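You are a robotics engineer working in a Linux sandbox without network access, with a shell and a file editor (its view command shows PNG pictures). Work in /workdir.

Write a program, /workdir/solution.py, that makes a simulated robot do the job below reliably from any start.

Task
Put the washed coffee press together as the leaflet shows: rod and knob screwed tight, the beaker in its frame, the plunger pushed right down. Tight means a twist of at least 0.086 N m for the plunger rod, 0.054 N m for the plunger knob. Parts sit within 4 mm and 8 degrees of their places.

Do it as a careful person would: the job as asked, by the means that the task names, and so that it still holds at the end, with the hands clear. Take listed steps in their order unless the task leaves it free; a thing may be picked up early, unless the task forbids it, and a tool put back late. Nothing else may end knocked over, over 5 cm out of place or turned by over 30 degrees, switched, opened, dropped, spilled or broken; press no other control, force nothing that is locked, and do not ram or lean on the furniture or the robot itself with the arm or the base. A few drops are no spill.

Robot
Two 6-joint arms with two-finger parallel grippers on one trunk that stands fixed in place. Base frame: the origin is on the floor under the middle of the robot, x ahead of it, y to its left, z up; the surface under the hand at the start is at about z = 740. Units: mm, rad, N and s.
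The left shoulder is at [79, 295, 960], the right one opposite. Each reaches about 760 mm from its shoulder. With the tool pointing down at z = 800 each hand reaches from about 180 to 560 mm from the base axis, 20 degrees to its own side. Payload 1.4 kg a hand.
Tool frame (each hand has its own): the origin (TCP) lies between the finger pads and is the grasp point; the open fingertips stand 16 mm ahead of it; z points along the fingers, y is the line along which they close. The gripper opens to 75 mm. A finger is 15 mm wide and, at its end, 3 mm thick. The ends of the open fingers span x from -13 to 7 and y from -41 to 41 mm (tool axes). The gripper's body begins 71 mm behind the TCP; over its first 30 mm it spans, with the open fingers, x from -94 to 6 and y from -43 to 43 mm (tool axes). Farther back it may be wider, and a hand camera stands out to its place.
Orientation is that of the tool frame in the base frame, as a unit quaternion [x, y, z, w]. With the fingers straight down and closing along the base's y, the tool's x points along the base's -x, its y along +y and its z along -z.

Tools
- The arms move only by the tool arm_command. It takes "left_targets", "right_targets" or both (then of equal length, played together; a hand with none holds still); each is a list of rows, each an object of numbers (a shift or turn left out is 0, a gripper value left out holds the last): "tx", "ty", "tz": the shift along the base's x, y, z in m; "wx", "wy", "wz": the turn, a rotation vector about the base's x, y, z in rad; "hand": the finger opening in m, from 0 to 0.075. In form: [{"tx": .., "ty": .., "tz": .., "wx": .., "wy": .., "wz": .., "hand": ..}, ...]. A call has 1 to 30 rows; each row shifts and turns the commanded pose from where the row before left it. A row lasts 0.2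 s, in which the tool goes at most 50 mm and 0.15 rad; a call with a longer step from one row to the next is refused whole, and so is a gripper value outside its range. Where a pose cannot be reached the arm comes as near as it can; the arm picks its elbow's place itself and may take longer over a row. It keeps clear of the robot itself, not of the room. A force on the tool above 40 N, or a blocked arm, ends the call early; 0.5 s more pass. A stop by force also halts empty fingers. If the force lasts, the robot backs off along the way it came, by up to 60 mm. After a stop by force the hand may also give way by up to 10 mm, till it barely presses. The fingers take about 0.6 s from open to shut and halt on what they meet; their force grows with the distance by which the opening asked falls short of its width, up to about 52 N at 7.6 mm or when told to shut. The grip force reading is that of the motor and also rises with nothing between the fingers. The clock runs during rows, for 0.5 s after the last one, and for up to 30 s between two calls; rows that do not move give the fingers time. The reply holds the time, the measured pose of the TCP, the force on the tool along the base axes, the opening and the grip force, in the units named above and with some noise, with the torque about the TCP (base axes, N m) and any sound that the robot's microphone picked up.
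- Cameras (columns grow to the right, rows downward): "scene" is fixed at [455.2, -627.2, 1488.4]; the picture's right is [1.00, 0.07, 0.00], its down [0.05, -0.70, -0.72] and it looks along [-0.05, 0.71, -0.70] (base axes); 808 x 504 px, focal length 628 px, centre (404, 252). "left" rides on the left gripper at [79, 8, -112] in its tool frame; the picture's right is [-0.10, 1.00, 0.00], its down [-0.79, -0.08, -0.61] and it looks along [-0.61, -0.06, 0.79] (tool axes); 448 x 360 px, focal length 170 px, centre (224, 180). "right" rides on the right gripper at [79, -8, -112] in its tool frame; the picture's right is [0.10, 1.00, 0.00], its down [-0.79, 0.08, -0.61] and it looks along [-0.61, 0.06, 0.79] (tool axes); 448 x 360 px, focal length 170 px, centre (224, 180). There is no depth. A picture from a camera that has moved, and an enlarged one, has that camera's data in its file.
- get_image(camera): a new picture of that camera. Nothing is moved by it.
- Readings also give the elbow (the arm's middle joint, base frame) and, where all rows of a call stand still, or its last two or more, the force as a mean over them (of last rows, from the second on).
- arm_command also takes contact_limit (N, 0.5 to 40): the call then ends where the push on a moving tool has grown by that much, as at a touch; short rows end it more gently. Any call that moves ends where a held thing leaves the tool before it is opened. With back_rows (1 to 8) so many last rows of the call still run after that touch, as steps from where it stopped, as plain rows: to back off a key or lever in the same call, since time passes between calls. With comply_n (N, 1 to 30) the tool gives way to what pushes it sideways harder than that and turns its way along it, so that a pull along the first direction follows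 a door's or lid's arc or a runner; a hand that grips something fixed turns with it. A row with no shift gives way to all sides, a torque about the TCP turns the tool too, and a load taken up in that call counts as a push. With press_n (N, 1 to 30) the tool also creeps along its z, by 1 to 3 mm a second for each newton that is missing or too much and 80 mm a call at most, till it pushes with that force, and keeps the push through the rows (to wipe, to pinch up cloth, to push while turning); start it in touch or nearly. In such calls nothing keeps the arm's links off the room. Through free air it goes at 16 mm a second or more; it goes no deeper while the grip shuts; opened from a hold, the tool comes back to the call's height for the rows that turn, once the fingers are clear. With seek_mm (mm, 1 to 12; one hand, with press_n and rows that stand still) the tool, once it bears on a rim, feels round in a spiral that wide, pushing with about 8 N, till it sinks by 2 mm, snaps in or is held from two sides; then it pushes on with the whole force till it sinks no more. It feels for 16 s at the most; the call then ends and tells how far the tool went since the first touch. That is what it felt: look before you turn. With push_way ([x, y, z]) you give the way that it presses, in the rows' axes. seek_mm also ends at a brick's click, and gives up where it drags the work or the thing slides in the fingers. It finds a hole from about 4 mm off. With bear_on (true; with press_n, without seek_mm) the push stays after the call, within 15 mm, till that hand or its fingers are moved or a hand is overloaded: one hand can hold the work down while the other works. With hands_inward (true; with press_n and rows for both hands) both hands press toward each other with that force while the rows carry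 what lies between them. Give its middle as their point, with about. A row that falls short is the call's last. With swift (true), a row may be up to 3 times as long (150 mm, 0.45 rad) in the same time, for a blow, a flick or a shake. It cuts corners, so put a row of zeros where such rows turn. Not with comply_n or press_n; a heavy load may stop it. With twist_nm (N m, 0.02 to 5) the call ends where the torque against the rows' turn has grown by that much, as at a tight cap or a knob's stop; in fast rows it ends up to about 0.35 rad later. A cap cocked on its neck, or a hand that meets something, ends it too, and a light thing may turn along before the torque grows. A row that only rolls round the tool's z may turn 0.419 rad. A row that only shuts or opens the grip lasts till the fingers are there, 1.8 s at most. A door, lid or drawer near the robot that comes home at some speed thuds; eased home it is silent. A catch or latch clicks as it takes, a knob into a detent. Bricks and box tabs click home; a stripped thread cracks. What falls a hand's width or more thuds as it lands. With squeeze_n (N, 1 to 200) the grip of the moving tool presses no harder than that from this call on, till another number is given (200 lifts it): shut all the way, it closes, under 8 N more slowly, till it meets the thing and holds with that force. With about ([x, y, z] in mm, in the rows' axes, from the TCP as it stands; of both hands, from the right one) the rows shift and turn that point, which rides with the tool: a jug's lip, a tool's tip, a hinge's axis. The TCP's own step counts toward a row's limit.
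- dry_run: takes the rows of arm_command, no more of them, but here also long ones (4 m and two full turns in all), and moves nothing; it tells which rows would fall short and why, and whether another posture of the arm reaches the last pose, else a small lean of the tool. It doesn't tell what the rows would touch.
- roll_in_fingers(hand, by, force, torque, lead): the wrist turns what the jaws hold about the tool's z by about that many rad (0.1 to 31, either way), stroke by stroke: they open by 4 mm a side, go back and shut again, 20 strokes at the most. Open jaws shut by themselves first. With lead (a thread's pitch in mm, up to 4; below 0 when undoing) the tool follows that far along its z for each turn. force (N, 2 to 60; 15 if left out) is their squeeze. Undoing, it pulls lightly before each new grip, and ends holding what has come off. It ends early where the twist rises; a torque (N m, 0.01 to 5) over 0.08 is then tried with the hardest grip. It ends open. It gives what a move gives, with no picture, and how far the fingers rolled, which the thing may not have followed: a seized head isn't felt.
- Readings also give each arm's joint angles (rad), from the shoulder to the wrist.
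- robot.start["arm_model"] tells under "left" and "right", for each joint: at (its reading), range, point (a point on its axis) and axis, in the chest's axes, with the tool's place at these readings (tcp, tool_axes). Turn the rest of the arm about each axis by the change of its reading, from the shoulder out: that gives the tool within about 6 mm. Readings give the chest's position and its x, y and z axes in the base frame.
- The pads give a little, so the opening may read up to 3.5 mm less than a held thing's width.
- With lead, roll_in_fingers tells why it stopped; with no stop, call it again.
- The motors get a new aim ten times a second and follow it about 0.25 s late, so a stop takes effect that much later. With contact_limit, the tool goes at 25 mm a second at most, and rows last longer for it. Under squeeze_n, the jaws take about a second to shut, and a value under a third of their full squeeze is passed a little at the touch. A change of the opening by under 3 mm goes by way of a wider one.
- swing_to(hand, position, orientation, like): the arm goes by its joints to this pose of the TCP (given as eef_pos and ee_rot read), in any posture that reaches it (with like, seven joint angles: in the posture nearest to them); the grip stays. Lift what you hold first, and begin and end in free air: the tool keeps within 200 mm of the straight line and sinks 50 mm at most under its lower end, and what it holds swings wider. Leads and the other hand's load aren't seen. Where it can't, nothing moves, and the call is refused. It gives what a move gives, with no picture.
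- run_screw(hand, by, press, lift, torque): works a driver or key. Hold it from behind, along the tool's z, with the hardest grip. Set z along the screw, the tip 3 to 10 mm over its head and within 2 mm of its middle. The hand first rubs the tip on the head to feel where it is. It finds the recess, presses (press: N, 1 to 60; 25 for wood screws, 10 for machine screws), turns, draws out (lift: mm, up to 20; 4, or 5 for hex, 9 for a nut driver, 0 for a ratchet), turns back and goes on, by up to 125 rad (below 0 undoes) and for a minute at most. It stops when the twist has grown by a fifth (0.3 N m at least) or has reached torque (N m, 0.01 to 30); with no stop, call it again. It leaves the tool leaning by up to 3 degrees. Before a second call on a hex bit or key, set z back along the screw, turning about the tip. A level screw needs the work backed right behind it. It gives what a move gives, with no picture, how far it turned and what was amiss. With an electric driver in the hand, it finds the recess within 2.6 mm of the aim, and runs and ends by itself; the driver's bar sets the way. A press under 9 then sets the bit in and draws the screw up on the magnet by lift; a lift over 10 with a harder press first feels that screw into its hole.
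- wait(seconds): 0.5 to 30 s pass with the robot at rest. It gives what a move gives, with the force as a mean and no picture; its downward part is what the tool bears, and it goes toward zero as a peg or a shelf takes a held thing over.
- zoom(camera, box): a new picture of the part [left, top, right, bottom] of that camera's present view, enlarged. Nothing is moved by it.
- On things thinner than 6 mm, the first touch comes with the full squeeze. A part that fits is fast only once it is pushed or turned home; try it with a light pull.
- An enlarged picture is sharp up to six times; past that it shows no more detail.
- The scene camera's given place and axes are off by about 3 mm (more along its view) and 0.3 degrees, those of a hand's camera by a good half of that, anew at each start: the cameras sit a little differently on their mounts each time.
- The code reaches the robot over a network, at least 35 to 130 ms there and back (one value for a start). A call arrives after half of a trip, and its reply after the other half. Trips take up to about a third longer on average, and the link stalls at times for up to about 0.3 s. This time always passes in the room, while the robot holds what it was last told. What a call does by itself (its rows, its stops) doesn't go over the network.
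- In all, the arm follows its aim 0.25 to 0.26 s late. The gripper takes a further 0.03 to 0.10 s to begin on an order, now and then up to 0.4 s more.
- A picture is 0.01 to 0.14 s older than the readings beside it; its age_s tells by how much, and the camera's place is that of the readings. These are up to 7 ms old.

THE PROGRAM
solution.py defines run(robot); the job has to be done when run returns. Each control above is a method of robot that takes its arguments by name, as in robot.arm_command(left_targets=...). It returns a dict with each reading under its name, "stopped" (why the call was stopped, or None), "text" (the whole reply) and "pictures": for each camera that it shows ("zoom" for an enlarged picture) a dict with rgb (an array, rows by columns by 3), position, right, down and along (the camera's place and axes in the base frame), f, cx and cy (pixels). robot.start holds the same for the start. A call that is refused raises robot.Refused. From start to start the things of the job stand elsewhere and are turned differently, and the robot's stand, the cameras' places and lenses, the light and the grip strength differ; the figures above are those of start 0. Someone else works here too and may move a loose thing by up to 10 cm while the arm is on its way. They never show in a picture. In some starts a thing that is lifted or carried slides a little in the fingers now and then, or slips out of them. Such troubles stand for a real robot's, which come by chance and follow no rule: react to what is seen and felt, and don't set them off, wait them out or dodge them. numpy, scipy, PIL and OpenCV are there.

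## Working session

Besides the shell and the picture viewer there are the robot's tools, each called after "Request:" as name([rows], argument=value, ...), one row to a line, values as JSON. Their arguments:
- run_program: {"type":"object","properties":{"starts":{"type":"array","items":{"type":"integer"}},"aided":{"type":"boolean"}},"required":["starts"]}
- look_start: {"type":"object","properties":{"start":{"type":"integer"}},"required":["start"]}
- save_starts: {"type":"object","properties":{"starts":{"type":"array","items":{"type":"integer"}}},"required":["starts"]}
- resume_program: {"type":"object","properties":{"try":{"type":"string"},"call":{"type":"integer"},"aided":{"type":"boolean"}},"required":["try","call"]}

Start 0 reads:
clock: 0.0
left_eef_pos: [329.9, 221.3, 998.4]
left_ee_rot: [0.005, 1.0, 0.003, 0.004]
left_wrist_force: [-0.8, -1.7, -0.6]
left_moment: [0.0, -0.01, -0.04]
left_opening: 75.0
left_grasp_force: 0.1
left_joint angles: [0.253, 0.192, 0.0, 1.539, 1.403, 1.58, 0.243]
left_elbow: [126.4, 281.2, 1219.7]
right_eef_pos: [310.8, -121.5, 998.7]
right_ee_rot: [-0.008, 1.0, -0.001, 0.004]
right_wrist_force: [-0.3, 0.2, 0.4]
right_moment: [-0.01, 0.0, -0.02]
right_opening: 75.1
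right_grasp_force: 0.0
right_joint angles: [0.548, 0.278, 0.0, 1.433, 1.426, 1.576, 0.532]
right_elbow: [139.7, -249.7, 1213.9]
chest position: [-0.0, 0.0, 960.0]
chest axes: [[1.0, 0.0002, 0.0], [-0.0002, 1.0, 0.0], [0.0, 0.0, 1.0]]
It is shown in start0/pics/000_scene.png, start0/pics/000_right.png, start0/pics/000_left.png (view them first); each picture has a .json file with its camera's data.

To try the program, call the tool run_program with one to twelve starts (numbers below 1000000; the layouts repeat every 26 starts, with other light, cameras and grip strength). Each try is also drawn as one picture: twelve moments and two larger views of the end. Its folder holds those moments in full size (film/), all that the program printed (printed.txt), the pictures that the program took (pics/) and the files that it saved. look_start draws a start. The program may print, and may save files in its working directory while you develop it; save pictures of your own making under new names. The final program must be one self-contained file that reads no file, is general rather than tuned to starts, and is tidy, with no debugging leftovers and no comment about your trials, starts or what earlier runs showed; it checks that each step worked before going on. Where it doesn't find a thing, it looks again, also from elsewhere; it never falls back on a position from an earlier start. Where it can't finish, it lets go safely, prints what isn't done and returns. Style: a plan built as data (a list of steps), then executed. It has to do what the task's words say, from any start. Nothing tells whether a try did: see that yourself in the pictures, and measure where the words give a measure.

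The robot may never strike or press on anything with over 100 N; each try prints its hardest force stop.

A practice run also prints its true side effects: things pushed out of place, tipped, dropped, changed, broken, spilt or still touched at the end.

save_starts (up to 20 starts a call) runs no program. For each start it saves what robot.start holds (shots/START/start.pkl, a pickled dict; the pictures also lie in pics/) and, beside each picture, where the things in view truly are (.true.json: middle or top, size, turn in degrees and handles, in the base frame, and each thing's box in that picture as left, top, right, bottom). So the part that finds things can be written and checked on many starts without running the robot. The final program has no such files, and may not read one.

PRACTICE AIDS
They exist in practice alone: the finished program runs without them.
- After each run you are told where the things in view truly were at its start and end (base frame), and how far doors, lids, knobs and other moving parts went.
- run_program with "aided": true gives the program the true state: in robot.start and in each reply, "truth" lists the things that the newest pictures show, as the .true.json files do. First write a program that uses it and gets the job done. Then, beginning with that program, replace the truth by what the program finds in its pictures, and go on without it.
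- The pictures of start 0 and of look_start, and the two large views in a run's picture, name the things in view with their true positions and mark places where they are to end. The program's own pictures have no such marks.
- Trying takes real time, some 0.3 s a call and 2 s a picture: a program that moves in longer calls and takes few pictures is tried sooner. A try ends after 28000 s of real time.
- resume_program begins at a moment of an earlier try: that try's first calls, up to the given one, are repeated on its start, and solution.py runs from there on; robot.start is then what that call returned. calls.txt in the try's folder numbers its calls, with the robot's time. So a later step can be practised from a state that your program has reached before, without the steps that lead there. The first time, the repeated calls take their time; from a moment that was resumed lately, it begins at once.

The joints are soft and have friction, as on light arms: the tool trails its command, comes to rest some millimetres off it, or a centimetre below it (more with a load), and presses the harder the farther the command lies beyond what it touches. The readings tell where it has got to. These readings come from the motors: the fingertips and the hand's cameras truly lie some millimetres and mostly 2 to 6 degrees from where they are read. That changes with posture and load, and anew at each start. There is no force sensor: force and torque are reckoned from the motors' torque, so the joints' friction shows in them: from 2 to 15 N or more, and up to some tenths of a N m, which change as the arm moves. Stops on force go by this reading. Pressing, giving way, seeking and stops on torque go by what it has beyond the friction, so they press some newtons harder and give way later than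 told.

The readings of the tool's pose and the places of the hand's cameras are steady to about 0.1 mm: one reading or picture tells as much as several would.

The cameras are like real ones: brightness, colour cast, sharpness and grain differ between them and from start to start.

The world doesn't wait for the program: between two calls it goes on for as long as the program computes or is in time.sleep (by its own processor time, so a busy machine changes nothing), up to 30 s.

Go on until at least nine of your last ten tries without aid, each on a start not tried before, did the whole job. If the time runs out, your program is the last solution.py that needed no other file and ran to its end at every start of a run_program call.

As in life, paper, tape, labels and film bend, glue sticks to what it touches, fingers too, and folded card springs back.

```bash
cd /workdir; ls -laR . | head -50; cat start0/pics/*.json; nproc; python3 -V; pip list 2>/dev/null | head -50
```

```text
.:
total 16
drwxr-xr-x  4 agent agent 4096 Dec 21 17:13 .
drwxr-xr-x 22 root  root  4096 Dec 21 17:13 ..
drwxr-xr-x  2 agent agent 4096 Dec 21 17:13 pics
drwxr-xr-x  3 agent agent 4096 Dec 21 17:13 start0

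./pics:
total 8
drwxr-xr-x 2 agent agent 4096 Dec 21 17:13 .
drwxr-xr-x 4 agent agent 4096 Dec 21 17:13 ..

./start0:
total 12
drwxr-xr-x 3 agent agent 4096 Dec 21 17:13 .
drwxr-xr-x 4 agent agent 4096 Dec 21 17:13 ..
drwxr-xr-x 2 agent agent 4096 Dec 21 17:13 pics

./start0/pics:
total 1052
drwxr-xr-x 2 agent agent   4096 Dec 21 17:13 .
drwxr-xr-x 3 agent agent   4096 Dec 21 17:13 ..
-rw-r--r-- 1 agent agent    196 Jan  1  1970 000_left.json
-rw-r--r-- 1 agent agent 241034 Jan  1  1970 000_left.png
-rw-r--r-- 1 agent agent    197 Jan  1  1970 000_right.json
-rw-r--r-- 1 agent agent 218146 Jan  1  1970 000_right.png
-rw-r--r-- 1 agent agent    195 Jan  1  1970 000_scene.json
-rw-r--r-- 1 agent agent 592979 Jan  1  1970 000_scene.png
{"position": [248.8, 229.3, 1110.0], "right": [0.1065, 0.9943, 0.0062], "down": [0.7807, -0.0875, 0.6188], "along": [0.6158, -0.0611, -0.7855], "f": 169.6, "cx": 224.0, "cy": 180.0, "age_s": 0.11}{"position": [231.2, -131.1, 1109.9], "right": [-0.1145, 0.9934, -0.0036], "down": [0.7809, 0.0922, 0.6178], "along": [0.614, 0.0679, -0.7863], "f": 169.6, "cx": 224.0, "cy": 180.0, "age_s": 0.101}{"position": [455.2, -627.2, 1488.4], "right": [0.9974, 0.0715, 0.0], "down": [0.0499, -0.6962, -0.7161], "along": [-0.0512, 0.7143, -0.698], "f": 627.7, "cx": 404.0, "cy": 252.0, "age_s": 0.109}2
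Python 3.13.15
```

View /workdir/start0/pics/000_scene.png

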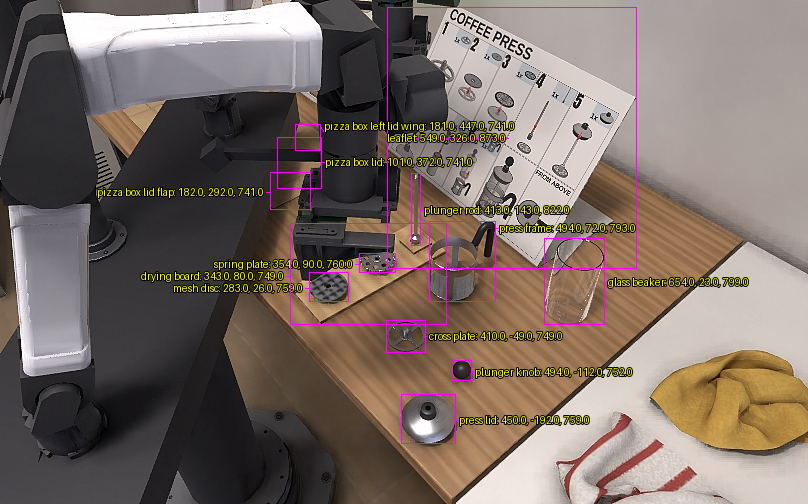

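View /workdir/start0/pics/000_right.png

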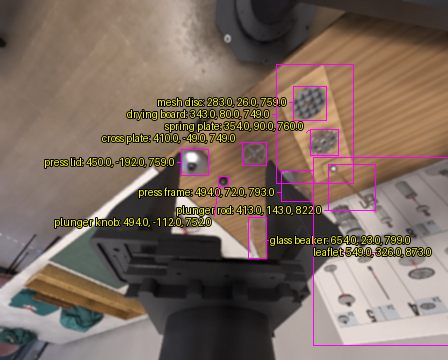

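View /workdir/start0/pics/000_left.png

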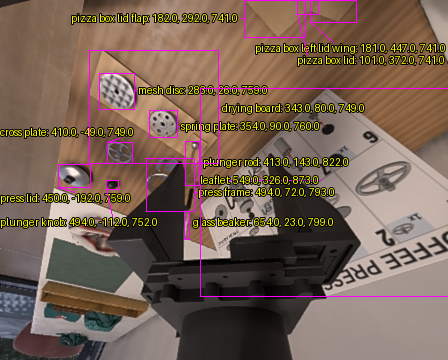

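Request:
save_starts(starts=[0,1,2,3,4,5,6,7,8,9,10,11,12])

```text
shots/0: start.pkl, pics/000_scene.true.json, pics/000_right.true.json, pics/000_left.true.json
shots/1: start.pkl, pics/000_scene.true.json, pics/000_right.true.json, pics/000_left.true.json
shots/2: start.pkl, pics/000_scene.true.json, pics/000_right.true.json, pics/000_left.true.json
shots/3: start.pkl, pics/000_scene.true.json, pics/000_right.true.json, pics/000_left.true.json
shots/4: start.pkl, pics/000_scene.true.json, pics/000_right.true.json, pics/000_left.true.json
shots/5: start.pkl, pics/000_scene.true.json, pics/000_right.true.json, pics/000_left.true.json
shots/6: start.pkl, pics/000_scene.true.json, pics/000_right.true.json, pics/000_left.true.json
shots/7: start.pkl, pics/000_scene.true.json, pics/000_right.true.json, pics/000_left.true.json
shots/8: start.pkl, pics/000_scene.true.json, pics/000_right.true.json, pics/000_left.true.json
shots/9: start.pkl, pics/000_scene.true.json, pics/000_right.true.json, pics/000_left.true.json
shots/10: start.pkl, pics/000_scene.true.json, pics/000_right.true.json, pics/000_left.true.json
shots/11: start.pkl, pics/000_scene.true.json, pics/000_right.true.json, pics/000_left.true.json
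shots/12: start.pkl, pics/000_scene.true.json, pics/000_right.true.json, pics/000_left.true.json
```

```bash
cd /workdir; cat > solution.py <<'EOF'
def run(robot):
    print(robot.start.keys())
    print(robot.start["arm_model"])
    print(dir(robot))
    r = robot.zoom(camera="scene", box=[390, 0, 640, 270])
    print(r.keys()); print(r["text"])
    robot.zoom(camera="scene", box=[420, 0, 560, 140])
    robot.zoom(camera="scene", box=[500, 50, 640, 190])
    robot.zoom(camera="scene", box=[390, 110, 530, 250])
    robot.zoom(camera="scene", box=[470, 130, 610, 270])
    robot.zoom(camera="scene", box=[290, 210, 430, 340])
    robot.zoom(camera="scene", box=[380, 160, 510, 310])
    robot.zoom(camera="scene", box=[370, 310, 500, 450])
    robot.zoom(camera="scene", box=[520, 220, 630, 330])
EOF
free -g; python3 -c "import numpy, scipy, cv2, PIL; print(numpy.__version__, scipy.__version__, cv2.__version__, PIL.__version__)"; python3 -c "import torch" ; python3 -c "import matplotlib"; python3 -c "import sklearn"; which gcc g++ cc
```

```text
               total        used        free      shared  buff/cache   available
Mem:               3           0           3           0           0           3
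Swap:              0           0           0
2.3.5 1.16.1 4.12.0 12.3.0Traceback (most recent call last):
  File "<string>", line 1, in <module>
    import torch
ModuleNotFoundError: No module named 'torch'
Traceback (most recent call last):
  File "<string>", line 1, in <module>
    import matplotlib
ModuleNotFoundError: No module named 'matplotlib'
Traceback (most recent call last):
  File "<string>", line 1, in <module>
    import sklearn
ModuleNotFoundError: No module named 'sklearn'
which: no gcc in (/usr/local/sbin:/usr/local/bin:/usr/sbin:/usr/bin:/sbin:/bin)
which: no g++ in (/usr/local/sbin:/usr/local/bin:/usr/sbin:/usr/bin:/sbin:/bin)
which: no cc in (/usr/local/sbin:/usr/local/bin:/usr/sbin:/usr/bin:/sbin:/bin)
```

Request:
run_program(starts=[0], aided=true)

```text
start 0: the program ran to its end; ended at 1 s after 9 calls; force stops 0; side effects: none; picture: runs/002_start0/film.png
truly, at the start (base frame, mm): cross plate middle [410.0, -49.0, 749.0], turned -40.0 degrees; mesh disc middle [283.0, 26.0, 759.0], turned -48.0 degrees; spring plate middle [354.0, 90.0, 760.0], turned -48.0 degrees; press lid middle [450.0, -192.0, 759.0], turned 143.0 degrees; glass beaker middle [654.0, 23.0, 799.0], turned 171.0 degrees; press frame middle [494.0, 72.0, 793.0], turned 39.0 degrees; plunger rod middle [413.0, 143.0, 822.0], turned -138.0 degrees; plunger knob middle [494.0, -112.0, 752.0], turned 78.0 degrees; drying board middle [343.0, 80.0, 749.0], turned -48.0 degrees; leaflet middle [549.0, 326.0, 873.0], turned -49.0 degrees; pizza box lid flap middle [182.0, 292.0, 741.0], turned to 0.0 degrees (shut 90.0, open 0.0); pizza box left lid wing middle [181.0, 447.0, 741.0], turned to 0.0 degrees (shut 90.0, open 0.0); pizza box lid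 middle [101.0, 372.0, 741.0], turned to 0.0 degrees (shut 90.0, open 0.0)
truly, at the end (base frame, mm): cross plate middle [410.0, -49.0, 749.0], turned -40.0 degrees; mesh disc middle [283.0, 26.0, 759.0], turned -48.0 degrees; spring plate middle [354.0, 90.0, 760.0], turned -48.0 degrees; press lid middle [450.0, -192.0, 759.0], turned 143.0 degrees; glass beaker middle [654.0, 23.0, 799.0], turned 171.0 degrees; press frame middle [494.0, 72.0, 793.0], turned 39.0 degrees; plunger rod middle [413.0, 143.0, 822.0], turned -138.0 degrees; plunger knob middle [494.0, -112.0, 752.0], turned 78.0 degrees; drying board middle [343.0, 80.0, 749.0], turned -48.0 degrees; leaflet middle [549.0, 326.0, 873.0], turned -49.0 degrees; pizza box lid flap middle [182.0, 292.0, 741.0], turned to 0.0 degrees (shut 90.0, open 0.0); pizza box left lid wing middle [181.0, 447.0, 741.0], turned to 0.0 degrees (shut 90.0, open 0.0); pizza box lid middle [101.0, 372.0, 741.0], turned to 0.0 degrees (shut 90.0, open 0.0)
truly, parts that move: pizza box lid flap turns from 90 (shut) to 0 (open) degrees: 0 at the start, 0 to 0 on the way, 0 at the end; pizza box left lid wing turns from 90 (shut) to 0 (open) degrees: 0 at the start, 0 to 0 on the way, 0 at the end; pizza box lid turns from 90 (shut) to 0 (open) degrees: 0 at the start, 0 to 0 on the way, 0 at the end
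dict_keys(['stopped', 'text', 'clock', 'left_eef_pos', 'left_ee_rot', 'left_wrist_force', 'left_moment', 'left_opening', 'left_grasp_force', 'left_joint angles', 'left_elbow', 'right_eef_pos', 'right_ee_rot', 'right_wrist_force', 'right_moment', 'right_opening', 'right_grasp_force', 'right_joint angles', 'right_elbow', 'chest position', 'chest axes', 'truth', 'pictures', 'arm_model'])
{'left': {'at': [0.25237, 0.19199, 0.0, 1.5399, 1.40255, 1.57935, 0.24208], 'range': [[-2.58309, 3.01942], [-1.53589, 2.05949], [0.0, 0.0], [0.03491, 3.05433], [-1.53589, 1.53589], [0.03491, 3.10669], [-2.05949, 2.05949]], 'point': [[60.0, 300.0, -40.9], [79.4, 295.0, 0.0], [79.4, 295.0, 0.0], [128.2, 282.4, 259.1], [371.6, 219.6, 279.1], [410.4, 209.7, 205.3], [372.5, 219.8, 169.8]], 'axis': [[0.0, 0.0, -1.0], [0.2496, 0.9683, 0.0], [0.0, 0.0, 0.0], [0.2496, 0.9683, 0.0], [0.2496, 0.9683, 0.0], [0.9683, -0.2496, 0.0072], [-0.0091, -0.0065, 0.9999]], 'slides': [False, False, False, False, False, False, False], 'tcp': [329.7, 221.1, 38.4], 'tool_axes': [[-0.9999, 0.0102, -0.009], [0.0102, 0.9999, 0.0066], [0.0091, 0.0065, -0.9999]]}, 'right': {'at': [0.54856, 0.27786, 0.0, 1.43204, 1.42611, 1.57603, 0.5325], 'range': [[-2.58309, 3.01942], [-1.53589, 2.05949], [0.0, 0.0], [0.03491, 3.05433], [-1.53589, 1.53589], [0.03491, 3.10669], [-2.05949, 2.05949]], 'point': [[60.0, -300.0, -40.9], [77.1, -289.5, 0.0], [77.1, -289.5, 0.0], [138.8, -251.8, 253.9], [353.0, -120.9, 279.3], [387.0, -100.1, 205.5], [353.6, -120.8, 170.0]], 'axis': [[0.0, 0.0, 1.0], [-0.5215, 0.8533, 0.0], [0.0, 0.0, 0.0], [-0.5215, 0.8533, 0.0], [-0.5215, 0.8533, 0.0], [-0.8533, -0.5215, -0.0055], [0.0074, -0.0016, -1.0]], 'slides': [False, False, False, False, False, False, False], 'tcp': [310.6, -121.7, 38.7], 'tool_axes': [[-0.9998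, -0.016, -0.0074], [-0.016, 0.9999, -0.0017], [0.0074, -0.0016, -1.0]]}}
['Refused', '__class__', '__delattr__', '__dict__', '__dir__', '__doc__', '__eq__', '__firstlineno__', '__format__', '__ge__', '__getattr__', '__getattribute__', '__getstate__', '__gt__', '__hash__', '__init__', '__init_subclass__', '__le__', '__lt__', '__module__', '__ne__', '__new__', '__reduce__', '__reduce_ex__', '__repr__', '__setattr__', '__sizeof__', '__static_attributes__', '__str__', '__subclasshook__', '__weakref__', '_answer', '_n', 'start']
dict_keys(['stopped', 'text', '1.87 times; it has an f, cx and cy of its own', 'truth', 'pictures'])
1.87 times; it has an f, cx and cy of its own
```

```bash
cd /workdir; ls -R runs | head -60; cat runs/002_start0/calls.txt; cat shots/0/pics/000_scene.true.json; cat runs/002_start0/pics/001*.json
```

```text
runs:
002_start0

runs/002_start0:
calls.txt
film
film.png
pics
printed.txt
solution.py

runs/002_start0/film:
00_0s.png
01_0s.png
02_0s.png
03_0s.png
04_0s.png
05_0s.png
06_1s.png
07_1s.png
08_1s.png
09_1s.png
10_1s.png
11_1s.png

runs/002_start0/pics:
000_left.json
000_left.png
000_right.json
000_right.png
000_scene.json
000_scene.png
001_zoom.json
001_zoom.png
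002_zoom.json
002_zoom.png
003_zoom.json
003_zoom.png
004_zoom.json
004_zoom.png
005_zoom.json
005_zoom.png
006_zoom.json
006_zoom.png
007_zoom.json
007_zoom.png
008_zoom.json
008_zoom.png
009_zoom.json
009_zoom.png
1 0.1 s zoom
2 0.2 s zoom
3 0.3 s zoom
4 0.4 s zoom
5 0.5 s zoom
6 0.5 s zoom
7 0.6 s zoom
8 0.7 s zoom
9 0.8 s zoom
{"time_s": 0.0, "things": [{"name": "cross plate", "centre": [410.0, -49.0, 749.0], "size": [58.0, 58.0, 18.0], "yaw": -40.0, "tilt": 0, "foot_top_z": [740.0, 758.0], "box": [386, 320, 425, 352]}, {"name": "mesh disc", "centre": [283.0, 26.0, 759.0], "size": [60.0, 60.0, 1.0], "yaw": -48.0, "tilt": 0, "foot_top_z": [758.0, 759.0], "box": [309, 272, 348, 301]}, {"name": "spring plate", "centre": [354.0, 90.0, 760.0], "size": [59.0, 59.0, 4.0], "yaw": -48.0, "tilt": 0, "foot_top_z": [758.0, 762.0], "box": [359, 253, 395, 272]}, {"name": "press lid", "centre": [450.0, -192.0, 759.0], "size": [71.0, 71.0, 38.0], "yaw": 143.0, "tilt": 0, "foot_top_z": [740.0, 778.0], "box": [401, 394, 455, 443]}, {"name": "glass beaker", "centre": [654.0, 23.0, 799.0], "size": [66.0, 66.0, 118.0], "yaw": 171.0, "tilt": 0, "foot_top_z": [740.0, 858.0], "box": [544, 238, 604, 324]}, {"name": "press frame", "centre": [494.0, 72.0, 793.0], "size": [118.0, 74.0, 106.0], "yaw": 39.0, "tilt": 0, "foot_top_z": [740.0, 846.0], "box": [429, 221, 495, 301]}, {"name": "plunger rod", "centre": [413.0, 143.0, 822.0], "size": [16.0, 16.0, 148.0], "yaw": -138.0, "tilt": 0, "foot_top_z": [748.0, 896.0], "box": [411, 173, 420, 245]}, {"name": "plunger knob", "centre": [494.0, -112.0, 752.0], "size": [27.0, 27.0, 25.0], "yaw": 78.0, "tilt": 0, "foot_top_z": [740.0, 765.0], "box": [452, 360, 471, 380]}, {"name": "drying board", "centre": [343.0, 80.0, 749.0], "size": [90.0, 250.0, 18.0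], "yaw": -48.0, "tilt": 0, "foot_top_z": [740.0, 758.0], "box": [290, 223, 446, 324]}, {"name": "leaflet", "centre": [549.0, 326.0, 873.0], "size": [420.0, 193.0, 265.0], "yaw": -49.0, "tilt": 0, "foot_top_z": [740.0, 1005.0], "box": [387, 7, 636, 268]}, {"name": "pizza box lid flap", "centre": [182.0, 292.0, 741.0], "handles": [[193.0, 280.0, 741.0]], "moves": "turns", "axis": [-0.71, -0.71, 0.0], "pivot": [166.0, 308.0, 741.0], "now": 0.0, "shut_open": [90.0, 0.0], "box": [270, 172, 310, 209]}, {"name": "pizza box left lid wing", "centre": [181.0, 447.0, 741.0], "handles": [[203.0, 450.0, 741.0]], "moves": "turns", "axis": [0.71, -0.71, 0.0], "pivot": [164.0, 434.0, 741.0], "now": 0.0, "shut_open": [90.0, 0.0], "box": [295, 124, 320, 150]}, {"name": "pizza box lid", "centre": [101.0, 372.0, 741.0], "moves": "turns", "axis": [-0.71, -0.71, 0.0], "pivot": [37.0, 437.0, 741.0], "now": 0.0, "shut_open": [90.0, 0.0], "box": [277, 137, 321, 188]}]}{"position": [455.2, -627.2, 1488.4], "right": [0.9974, 0.0715, 0.0], "down": [0.0499, -0.6962, -0.7161], "along": [-0.0512, 0.7143, -0.698], "f": 1171.7, "cx": 196.8, "cy": 470.4, "age_s": 0.109}
```

View /workdir/runs/002_start0/pics/001_zoom.png

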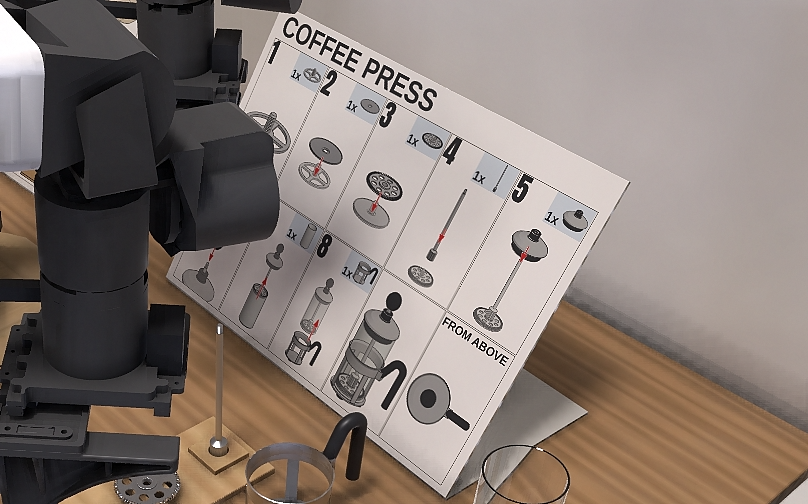

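View /workdir/runs/002_start0/pics/002_zoom.png

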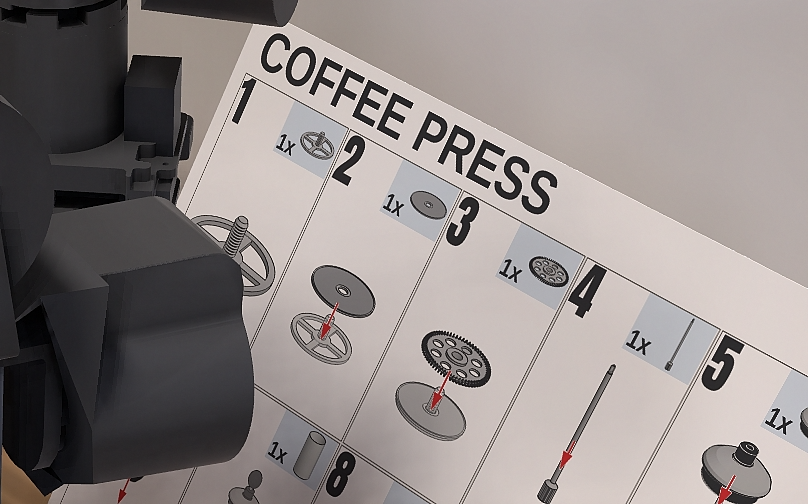

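View /workdir/runs/002_start0/pics/003_zoom.png

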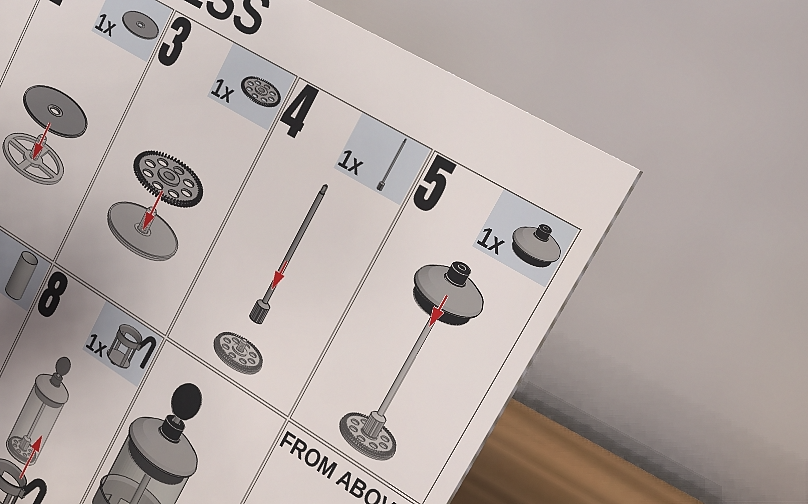

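View /workdir/runs/002_start0/pics/004_zoom.png

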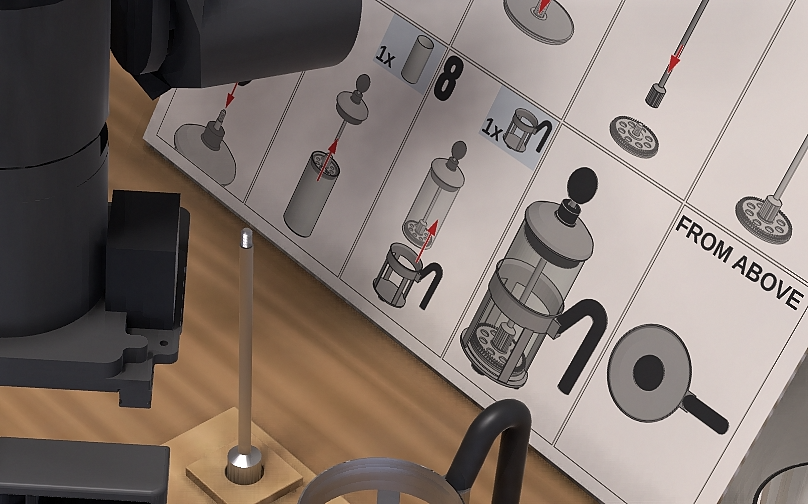

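View /workdir/runs/002_start0/pics/005_zoom.png

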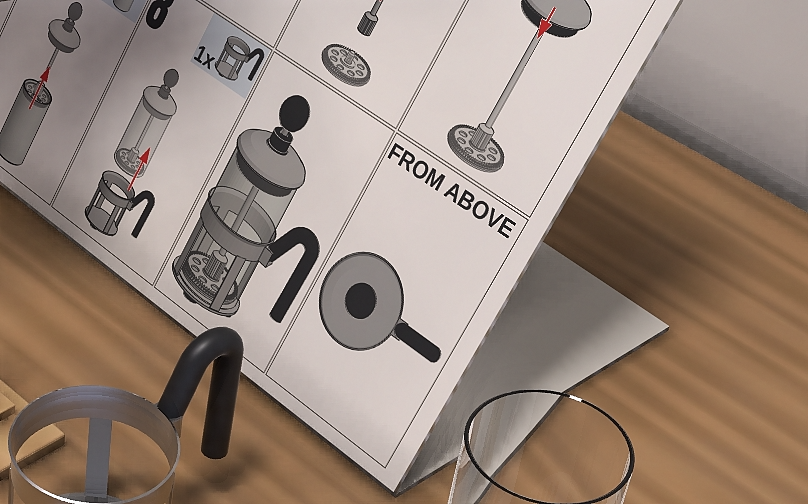

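View /workdir/runs/002_start0/pics/006_zoom.png

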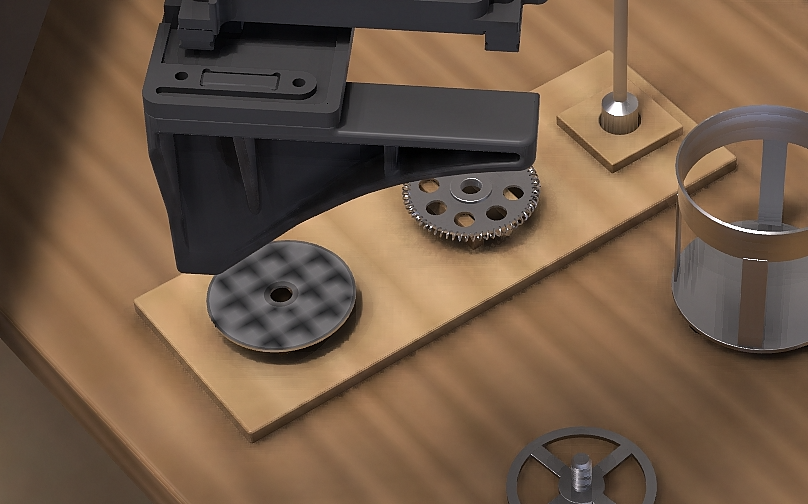

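View /workdir/runs/002_start0/pics/007_zoom.png

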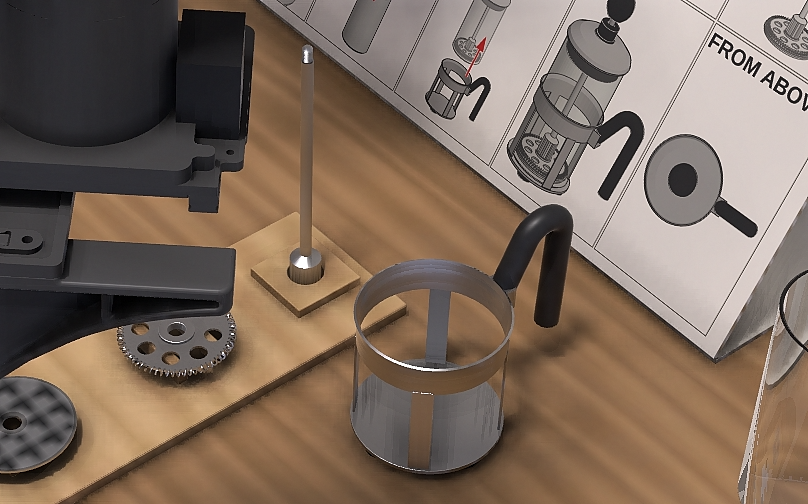

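View /workdir/runs/002_start0/pics/008_zoom.png

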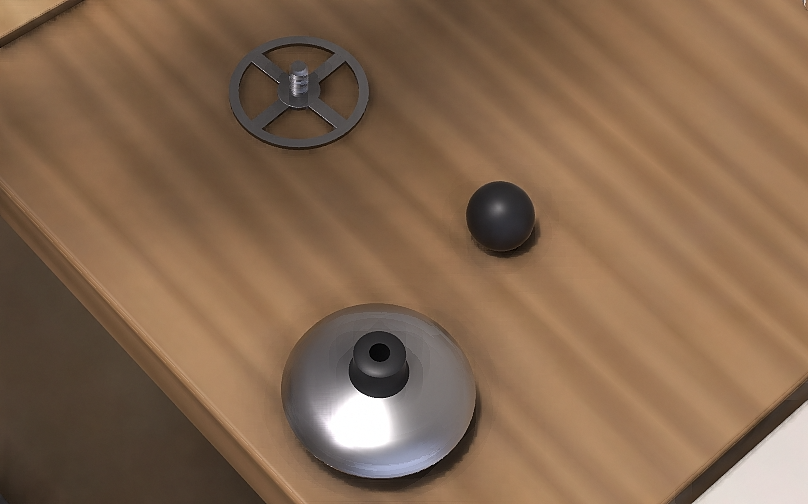

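View /workdir/runs/002_start0/pics/009_zoom.png

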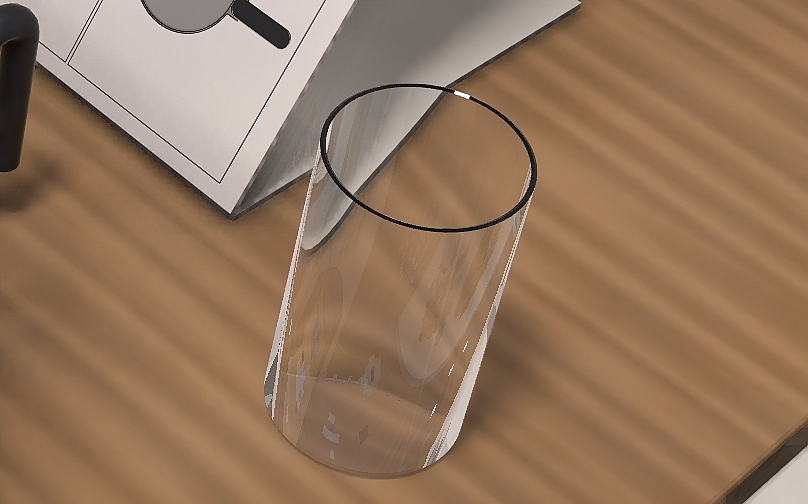

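```bash
cd /workdir; mkdir -p tmp; cat > tmp/sheet.py <<'EOF'
import sys, cv2, numpy as np
def sheet(files, out, cols=2, scale=1.0):
    ims=[cv2.imread(f) for f in files]
    ims=[cv2.resize(i,None,fx=scale,fy=scale,interpolation=cv2.INTER_AREA) for i in ims]
    h=max(i.shape[0] for i in ims); w=max(i.shape[1] for i in ims)
    rows=(len(ims)+cols-1)//cols
    S=np.zeros((rows*h,cols*w,3),np.uint8)
    for k,i in enumerate(ims):
        S[(k//cols)*h:(k//cols)*h+i.shape[0],(k%cols)*w:(k%cols)*w+i.shape[1]]=i
    cv2.imwrite(out,S)
if __name__=="__main__":
    sheet(sys.argv[4:],sys.argv[1],int(sys.argv[2]),float(sys.argv[3]))
EOF
python3 tmp/sheet.py tmp/a.png 2 1 shots/{1,2,3,4,5,6}/pics/000_scene.png; python3 tmp/sheet.py tmp/b.png 2 1 shots/{7,8,9,10,11,12}/pics/000_scene.png
python3 - <<'EOF'
import json,pickle
for s in range(13):
    t=json.load(open(f'shots/{s}/pics/000_scene.true.json'))
    st=pickle.load(open(f'shots/{s}/start.pkl','rb'))
    print(s, st['left_eef_pos'], st['right_eef_pos'], st['pictures']['scene']['position'], st['pictures']['scene']['f'], st['chest position'])
    for th in t['things']:
        if 'size' in th: print('   ',th['name'],th['centre'],th['size'],th['yaw'],th['foot_top_z'])
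        else: print('   ',th['name'],th['centre'])
EOF
```

```text
0 [329.9, 221.3, 998.4] [310.8, -121.5, 998.7] [ 455.2 -627.2 1488.4] 627.7 [-0.0, 0.0, 960.0]
    cross plate [410.0, -49.0, 749.0] [58.0, 58.0, 18.0] -40.0 [740.0, 758.0]
    mesh disc [283.0, 26.0, 759.0] [60.0, 60.0, 1.0] -48.0 [758.0, 759.0]
    spring plate [354.0, 90.0, 760.0] [59.0, 59.0, 4.0] -48.0 [758.0, 762.0]
    press lid [450.0, -192.0, 759.0] [71.0, 71.0, 38.0] 143.0 [740.0, 778.0]
    glass beaker [654.0, 23.0, 799.0] [66.0, 66.0, 118.0] 171.0 [740.0, 858.0]
    press frame [494.0, 72.0, 793.0] [118.0, 74.0, 106.0] 39.0 [740.0, 846.0]
    plunger rod [413.0, 143.0, 822.0] [16.0, 16.0, 148.0] -138.0 [748.0, 896.0]
    plunger knob [494.0, -112.0, 752.0] [27.0, 27.0, 25.0] 78.0 [740.0, 765.0]
    drying board [343.0, 80.0, 749.0] [90.0, 250.0, 18.0] -48.0 [740.0, 758.0]
    leaflet [549.0, 326.0, 873.0] [420.0, 193.0, 265.0] -49.0 [740.0, 1005.0]
    pizza box lid flap [182.0, 292.0, 741.0]
    pizza box left lid wing [181.0, 447.0, 741.0]
    pizza box lid [101.0, 372.0, 741.0]
1 [257.1, 94.5, 998.8] [255.2, -90.9, 998.9] [ 229.2 -692.7 1460.3] 692.4 [0.2, -0.1, 960.0]
    cross plate [303.0, 5.0, 749.0] [58.0, 58.0, 18.0] 62.0 [740.0, 758.0]
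    mesh disc [422.0, 92.0, 759.0] [60.0, 60.0, 1.0] -83.0 [758.0, 759.0]
    spring plate [516.0, 103.0, 760.0] [59.0, 59.0, 4.0] -83.0 [758.0, 762.0]
    press lid [408.0, -59.0, 759.0] [71.0, 71.0, 38.0] -107.0 [740.0, 778.0]
    glass beaker [475.0, -203.0, 799.0] [66.0, 66.0, 118.0] 8.0 [740.0, 858.0]
    press frame [516.0, -47.0, 793.0] [118.0, 74.0, 106.0] 87.0 [740.0, 846.0]
    plunger rod [596.0, 113.0, 822.0] [16.0, 16.0, 148.0] -173.0 [748.0, 896.0]
    plunger knob [331.0, -159.0, 752.0] [27.0, 27.0, 25.0] -51.0 [740.0, 765.0]
    drying board [501.0, 101.0, 749.0] [90.0, 250.0, 18.0] -83.0 [740.0, 758.0]
    tea towel [437.0, -407.0, 757.0]
    pizza box lid flap [485.0, 378.0, 741.0]
2 [274.5, 22.7, 1001.3] [302.1, -258.9, 997.1] [   96.3 -1325.9  1976.9] 692.4 [-0.0, -0.1, 960.2]
    cross plate [309.0, -169.0, 749.0] [58.0, 58.0, 18.0] 162.0 [740.0, 758.0]
    mesh disc [347.0, -23.0, 759.0] [60.0, 60.0, 1.0] -76.0 [758.0, 759.0]
    spring plate [439.0, 0.0, 760.0] [59.0, 59.0, 4.0] -76.0 [758.0, 762.0]
    press lid [329.0, -351.0, 759.0] [71.0, 71.0, 38.0] -73.0 [740.0, 778.0]
    glass beaker [460.0, -315.0, 799.0] [66.0, 66.0, 118.0] 28.0 [740.0, 858.0]
    press frame [508.0, -183.0, 793.0] [118.0, 74.0, 106.0] 178.0 [740.0, 846.0]
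    plunger rod [517.0, 19.0, 822.0] [16.0, 16.0, 148.0] -166.0 [748.0, 896.0]
    plunger knob [384.0, -118.0, 752.0] [27.0, 27.0, 25.0] -70.0 [740.0, 765.0]
    drying board [425.0, -4.0, 749.0] [90.0, 250.0, 18.0] -76.0 [740.0, 758.0]
    pizza box lid flap [435.0, 227.0, 741.0]
    tea towel [386.0, -557.0, 757.0]
    pizza box right lid wing [326.0, 337.0, 741.0]
    pizza box lid [435.0, 341.0, 741.0]
3 [290.0, 167.6, 1019.4] [279.4, -433.2, 994.8] [-155.8 1152.3 1805.5] 692.4 [-0.2, 0.1, 960.1]
    cross plate [355.0, 7.0, 749.0] [58.0, 58.0, 18.0] 165.0 [740.0, 758.0]
    mesh disc [407.0, 212.0, 759.0] [60.0, 60.0, 1.0] -90.0 [758.0, 759.0]
    spring plate [502.0, 212.0, 760.0] [59.0, 59.0, 4.0] -90.0 [758.0, 762.0]
    press lid [285.0, -102.0, 759.0] [71.0, 71.0, 38.0] 25.0 [740.0, 778.0]
    glass beaker [564.0, -132.0, 799.0] [66.0, 66.0, 118.0] -16.0 [740.0, 858.0]
    press frame [478.0, 22.0, 793.0] [118.0, 74.0, 106.0] -114.0 [740.0, 846.0]
    plunger rod [582.0, 213.0, 822.0] [16.0, 16.0, 148.0] -180.0 [748.0, 896.0]
    plunger knob [435.0, -187.0, 752.0] [27.0, 27.0, 25.0] -163.0 [740.0, 765.0]
    tea towel [386.0, -407.0, 757.0]
    drying board [487.0, 212.0, 749.0] [90.0, 250.0, 18.0] -90.0 [740.0, 758.0]
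    pizza box lid flap [435.0, 377.0, 741.0]
    pizza box right lid wing [326.0, 487.0, 741.0]
    yellow napkin [627.0, -411.0, 755.0]
    pizza box lid [435.0, 491.0, 741.0]
4 [245.6, 114.5, 1031.6] [260.2, -77.9, 997.3] [ 367.8 -668.7 1427.8] 639.3 [0.0, -0.1, 960.0]
    cross plate [367.0, -20.0, 749.0] [58.0, 58.0, 18.0] -124.0 [740.0, 758.0]
    mesh disc [320.0, 136.0, 759.0] [60.0, 60.0, 1.0] -90.0 [758.0, 759.0]
    spring plate [415.0, 135.0, 760.0] [59.0, 59.0, 4.0] -90.0 [758.0, 762.0]
    press lid [350.0, -143.0, 759.0] [71.0, 71.0, 38.0] -54.0 [740.0, 778.0]
    glass beaker [491.0, -142.0, 799.0] [66.0, 66.0, 118.0] 106.0 [740.0, 858.0]
    press frame [513.0, 12.0, 793.0] [118.0, 74.0, 106.0] 31.0 [740.0, 846.0]
    plunger rod [495.0, 135.0, 822.0] [16.0, 16.0, 148.0] 180.0 [748.0, 896.0]
    plunger knob [397.0, -231.0, 752.0] [27.0, 27.0, 25.0] -162.0 [740.0, 765.0]
    drying board [400.0, 135.0, 749.0] [90.0, 250.0, 18.0] -90.0 [740.0, 758.0]
    pizza box lid flap [435.0, 378.0, 741.0]
    tea towel [387.0, -407.0, 757.0]
5 [256.6, 86.2, 998.5] [236.5, -492.0, 994.9] [ 194.6  809.1 1634.5] 692.4 [0.1, 0.1, 960.2]
    cross plate [378.0, -125.0, 749.0] [58.0, 58.0, 18.0] -112.0 [740.0, 758.0]
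    mesh disc [351.0, 108.0, 759.0] [60.0, 60.0, 1.0] -97.0 [758.0, 759.0]
    spring plate [445.0, 96.0, 760.0] [59.0, 59.0, 4.0] -97.0 [758.0, 762.0]
    press lid [550.0, -265.0, 759.0] [71.0, 71.0, 38.0] -90.0 [740.0, 778.0]
    glass beaker [425.0, -286.0, 799.0] [66.0, 66.0, 118.0] -107.0 [740.0, 858.0]
    press frame [501.0, -120.0, 793.0] [118.0, 74.0, 106.0] -109.0 [740.0, 846.0]
    plunger rod [525.0, 85.0, 822.0] [16.0, 16.0, 148.0] 173.0 [748.0, 896.0]
    plunger knob [282.0, -234.0, 752.0] [27.0, 27.0, 25.0] -18.0 [740.0, 765.0]
    tea towel [386.0, -507.0, 757.0]
    drying board [431.0, 97.0, 749.0] [90.0, 250.0, 18.0] -97.0 [740.0, 758.0]
    pizza box lid flap [435.0, 277.0, 741.0]
    pizza box right lid wing [326.0, 387.0, 741.0]
    pizza box lid [435.0, 391.0, 741.0]
6 [268.6, 55.3, 999.5] [288.0, -172.1, 997.9] [ 451.8  564.7 1452.3] 670.6 [0.1, -0.1, 959.9]
    cross plate [387.0, -87.0, 749.0] [58.0, 58.0, 18.0] -26.0 [740.0, 758.0]
    mesh disc [342.0, 64.0, 759.0] [60.0, 60.0, 1.0] -84.0 [758.0, 759.0]
    spring plate [436.0, 74.0, 760.0] [59.0, 59.0, 4.0] -84.0 [758.0, 762.0]
    press lid [346.0, -229.0, 759.0] [71.0, 71.0, 38.0] 143.0 [740.0, 778.0]
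    glass beaker [492.0, -310.0, 799.0] [66.0, 66.0, 118.0] 55.0 [740.0, 858.0]
    press frame [485.0, -119.0, 793.0] [118.0, 74.0, 106.0] -88.0 [740.0, 846.0]
    plunger rod [516.0, 81.0, 822.0] [16.0, 16.0, 148.0] -174.0 [748.0, 896.0]
    plunger knob [344.0, -322.0, 752.0] [27.0, 27.0, 25.0] 110.0 [740.0, 765.0]
    drying board [421.0, 72.0, 749.0] [90.0, 250.0, 18.0] -84.0 [740.0, 758.0]
    pizza box lid flap [435.0, 228.0, 741.0]
    pizza box right lid wing [326.0, 338.0, 741.0]
    pizza box lid [435.0, 341.0, 741.0]
7 [289.0, 169.7, 998.2] [275.6, -436.7, 994.1] [ 184.5 -537.8 1610.3] 464.6 [-0.1, 0.1, 959.9]
    cross plate [533.0, 59.0, 749.0] [58.0, 58.0, 18.0] 79.0 [740.0, 758.0]
    mesh disc [411.0, 187.0, 759.0] [60.0, 60.0, 1.0] -72.0 [758.0, 759.0]
    spring plate [501.0, 217.0, 760.0] [59.0, 59.0, 4.0] -72.0 [758.0, 762.0]
    press lid [339.0, -18.0, 759.0] [71.0, 71.0, 38.0] -12.0 [740.0, 778.0]
    glass beaker [486.0, -180.0, 799.0] [66.0, 66.0, 118.0] -85.0 [740.0, 858.0]
    press frame [526.0, -37.0, 793.0] [118.0, 74.0, 106.0] -173.0 [740.0, 846.0]
    plunger rod [576.0, 242.0, 822.0] [16.0, 16.0, 148.0] -162.0 [748.0, 896.0]
    plunger knob [328.0, -106.0, 752.0] [27.0, 27.0, 25.0] 116.0 [740.0, 765.0]
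    tea towel [436.0, -407.0, 757.0]
    drying board [486.0, 212.0, 749.0] [90.0, 250.0, 18.0] -72.0 [740.0, 758.0]
    pizza box lid flap [485.0, 377.0, 741.0]
    pizza box right lid wing [376.0, 487.0, 741.0]
8 [252.7, 471.8, 1024.4] [312.4, -120.5, 998.4] [ 287.7  916.  1856.3] 692.4 [-0.2, 0.0, 960.3]
    cross plate [437.0, 20.0, 749.0] [58.0, 58.0, 18.0] -20.0 [740.0, 758.0]
    mesh disc [445.0, 174.0, 759.0] [60.0, 60.0, 1.0] -72.0 [758.0, 759.0]
    spring plate [536.0, 202.0, 760.0] [59.0, 59.0, 4.0] -72.0 [758.0, 762.0]
    press lid [593.0, 29.0, 759.0] [71.0, 71.0, 38.0] 166.0 [740.0, 778.0]
    glass beaker [479.0, -200.0, 799.0] [66.0, 66.0, 118.0] -26.0 [740.0, 858.0]
    press frame [600.0, -95.0, 793.0] [118.0, 74.0, 106.0] 172.0 [740.0, 846.0]
    plunger rod [612.0, 227.0, 822.0] [16.0, 16.0, 148.0] -162.0 [748.0, 896.0]
    plunger knob [494.0, -57.0, 752.0] [27.0, 27.0, 25.0] 128.0 [740.0, 765.0]
    pizza box right lid wing [426.0, 487.0, 741.0]
    pizza box right back ear [418.0, 610.0, 741.0]
    pizza box lid [535.0, 491.0, 741.0]
    pizza box lid flap [535.0, 377.0, 741.0]
    tea towel [486.0, -407.0, 757.0]
    pizza box right side [417.0, 731.0, 741.0]
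    pizza box back wall [535.0, 609.0, 741.0]
9 [270.1, 51.2, 999.8] [308.1, -252.9, 1030.0] [ -37.3 -784.  1351.3] 692.4 [-0.1, -0.0, 959.8]
    cross plate [497.0, -71.0, 749.0] [58.0, 58.0, 18.0] -103.0 [740.0, 758.0]
    mesh disc [356.0, 34.0, 759.0] [60.0, 60.0, 1.0] -81.0 [758.0, 759.0]
    spring plate [450.0, 49.0, 760.0] [59.0, 59.0, 4.0] -81.0 [758.0, 762.0]
    press lid [381.0, -90.0, 759.0] [71.0, 71.0, 38.0] -64.0 [740.0, 778.0]
    glass beaker [309.0, -273.0, 799.0] [66.0, 66.0, 118.0] -98.0 [740.0, 858.0]
    press frame [462.0, -249.0, 793.0] [118.0, 74.0, 106.0] 116.0 [740.0, 846.0]
    plunger rod [529.0, 61.0, 822.0] [16.0, 16.0, 148.0] -171.0 [748.0, 896.0]
    plunger knob [408.0, -371.0, 752.0] [27.0, 27.0, 25.0] 105.0 [740.0, 765.0]
    drying board [435.0, 47.0, 749.0] [90.0, 250.0, 18.0] -81.0 [740.0, 758.0]
    pizza box lid flap [435.0, 227.0, 741.0]
    pizza box right lid wing [326.0, 337.0, 741.0]
    pizza box lid [435.0, 341.0, 741.0]
    tea towel [386.0, -557.0, 757.0]
10 [303.8, 141.6, 998.9] [279.7, -440.9, 995.3] [ 209.  -584.2 1606.8] 692.4 [0.1, -0.1, 960.1]
    cross plate [556.0, 246.0, 749.0] [58.0, 58.0, 18.0] 25.0 [740.0, 758.0]
    mesh disc [425.0, 117.0, 759.0] [60.0, 60.0, 1.0] -94.0 [758.0, 759.0]
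    spring plate [520.0, 110.0, 760.0] [59.0, 59.0, 4.0] -94.0 [758.0, 762.0]
    press lid [425.0, -80.0, 759.0] [71.0, 71.0, 38.0] 85.0 [740.0, 778.0]
    glass beaker [538.0, -144.0, 799.0] [66.0, 66.0, 118.0] -66.0 [740.0, 858.0]
    press frame [556.0, -23.0, 793.0] [118.0, 74.0, 106.0] -19.0 [740.0, 846.0]
    plunger rod [599.0, 104.0, 822.0] [16.0, 16.0, 148.0] 176.0 [748.0, 896.0]
    plunger knob [383.0, -177.0, 752.0] [27.0, 27.0, 25.0] 96.0 [740.0, 765.0]
    tea towel [487.0, -407.0, 757.0]
    drying board [505.0, 111.0, 749.0] [90.0, 250.0, 18.0] -94.0 [740.0, 758.0]
    pizza box lid flap [535.0, 378.0, 741.0]
    pizza box right lid wing [426.0, 488.0, 741.0]
11 [307.7, 137.5, 998.5] [271.1, -448.4, 995.1] [ 243.9  592.4 1413.8] 558.2 [-0.1, 0.0, 959.9]
    cross plate [402.0, 51.0, 749.0] [58.0, 58.0, 18.0] -89.0 [740.0, 758.0]
    mesh disc [321.0, 215.0, 759.0] [60.0, 60.0, 1.0] -107.0 [758.0, 759.0]
    spring plate [411.0, 188.0, 760.0] [59.0, 59.0, 4.0] -107.0 [758.0, 762.0]
    press lid [364.0, -47.0, 759.0] [71.0, 71.0, 38.0] 75.0 [740.0, 778.0]
    glass beaker [521.0, -210.0, 799.0] [66.0, 66.0, 118.0] -159.0 [740.0, 858.0]
    press frame [525.0, -49.0, 793.0] [118.0, 74.0, 106.0] 145.0 [740.0, 846.0]
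    plunger rod [488.0, 164.0, 822.0] [16.0, 16.0, 148.0] 163.0 [748.0, 896.0]
    plunger knob [419.0, -154.0, 752.0] [27.0, 27.0, 25.0] 74.0 [740.0, 765.0]
    tea towel [386.0, -407.0, 757.0]
    drying board [397.0, 192.0, 749.0] [90.0, 250.0, 18.0] -107.0 [740.0, 758.0]
    pizza box lid flap [435.0, 377.0, 741.0]
    yellow napkin [627.0, -411.0, 755.0]
    pizza box right lid wing [326.0, 487.0, 741.0]
12 [313.5, 244.4, 998.6] [266.4, -43.7, 998.5] [ 378.5 -610.4 1323.4] 593.3 [-0.1, -0.1, 960.0]
    cross plate [445.0, -4.0, 749.0] [58.0, 58.0, 18.0] -100.0 [740.0, 758.0]
    mesh disc [401.0, 264.0, 759.0] [60.0, 60.0, 1.0] -95.0 [758.0, 759.0]
    spring plate [495.0, 255.0, 760.0] [59.0, 59.0, 4.0] -95.0 [758.0, 762.0]
    press lid [372.0, 103.0, 759.0] [71.0, 71.0, 38.0] 150.0 [740.0, 778.0]
    glass beaker [612.0, -94.0, 799.0] [66.0, 66.0, 118.0] 126.0 [740.0, 858.0]
    press frame [521.0, 106.0, 793.0] [118.0, 74.0, 106.0] -169.0 [740.0, 846.0]
    plunger rod [575.0, 248.0, 822.0] [16.0, 16.0, 148.0] 175.0 [748.0, 896.0]
    plunger knob [331.0, -139.0, 752.0] [27.0, 27.0, 25.0] -130.0 [740.0, 765.0]
    drying board [481.0, 257.0, 749.0] [90.0, 250.0, 18.0] -95.0 [740.0, 758.0]
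    pizza box lid flap [485.0, 427.0, 741.0]
    pizza box right lid wing [376.0, 537.0, 741.0]
    pizza box lid [485.0, 541.0, 741.0]
    tea towel [436.0, -357.0, 757.0]
```

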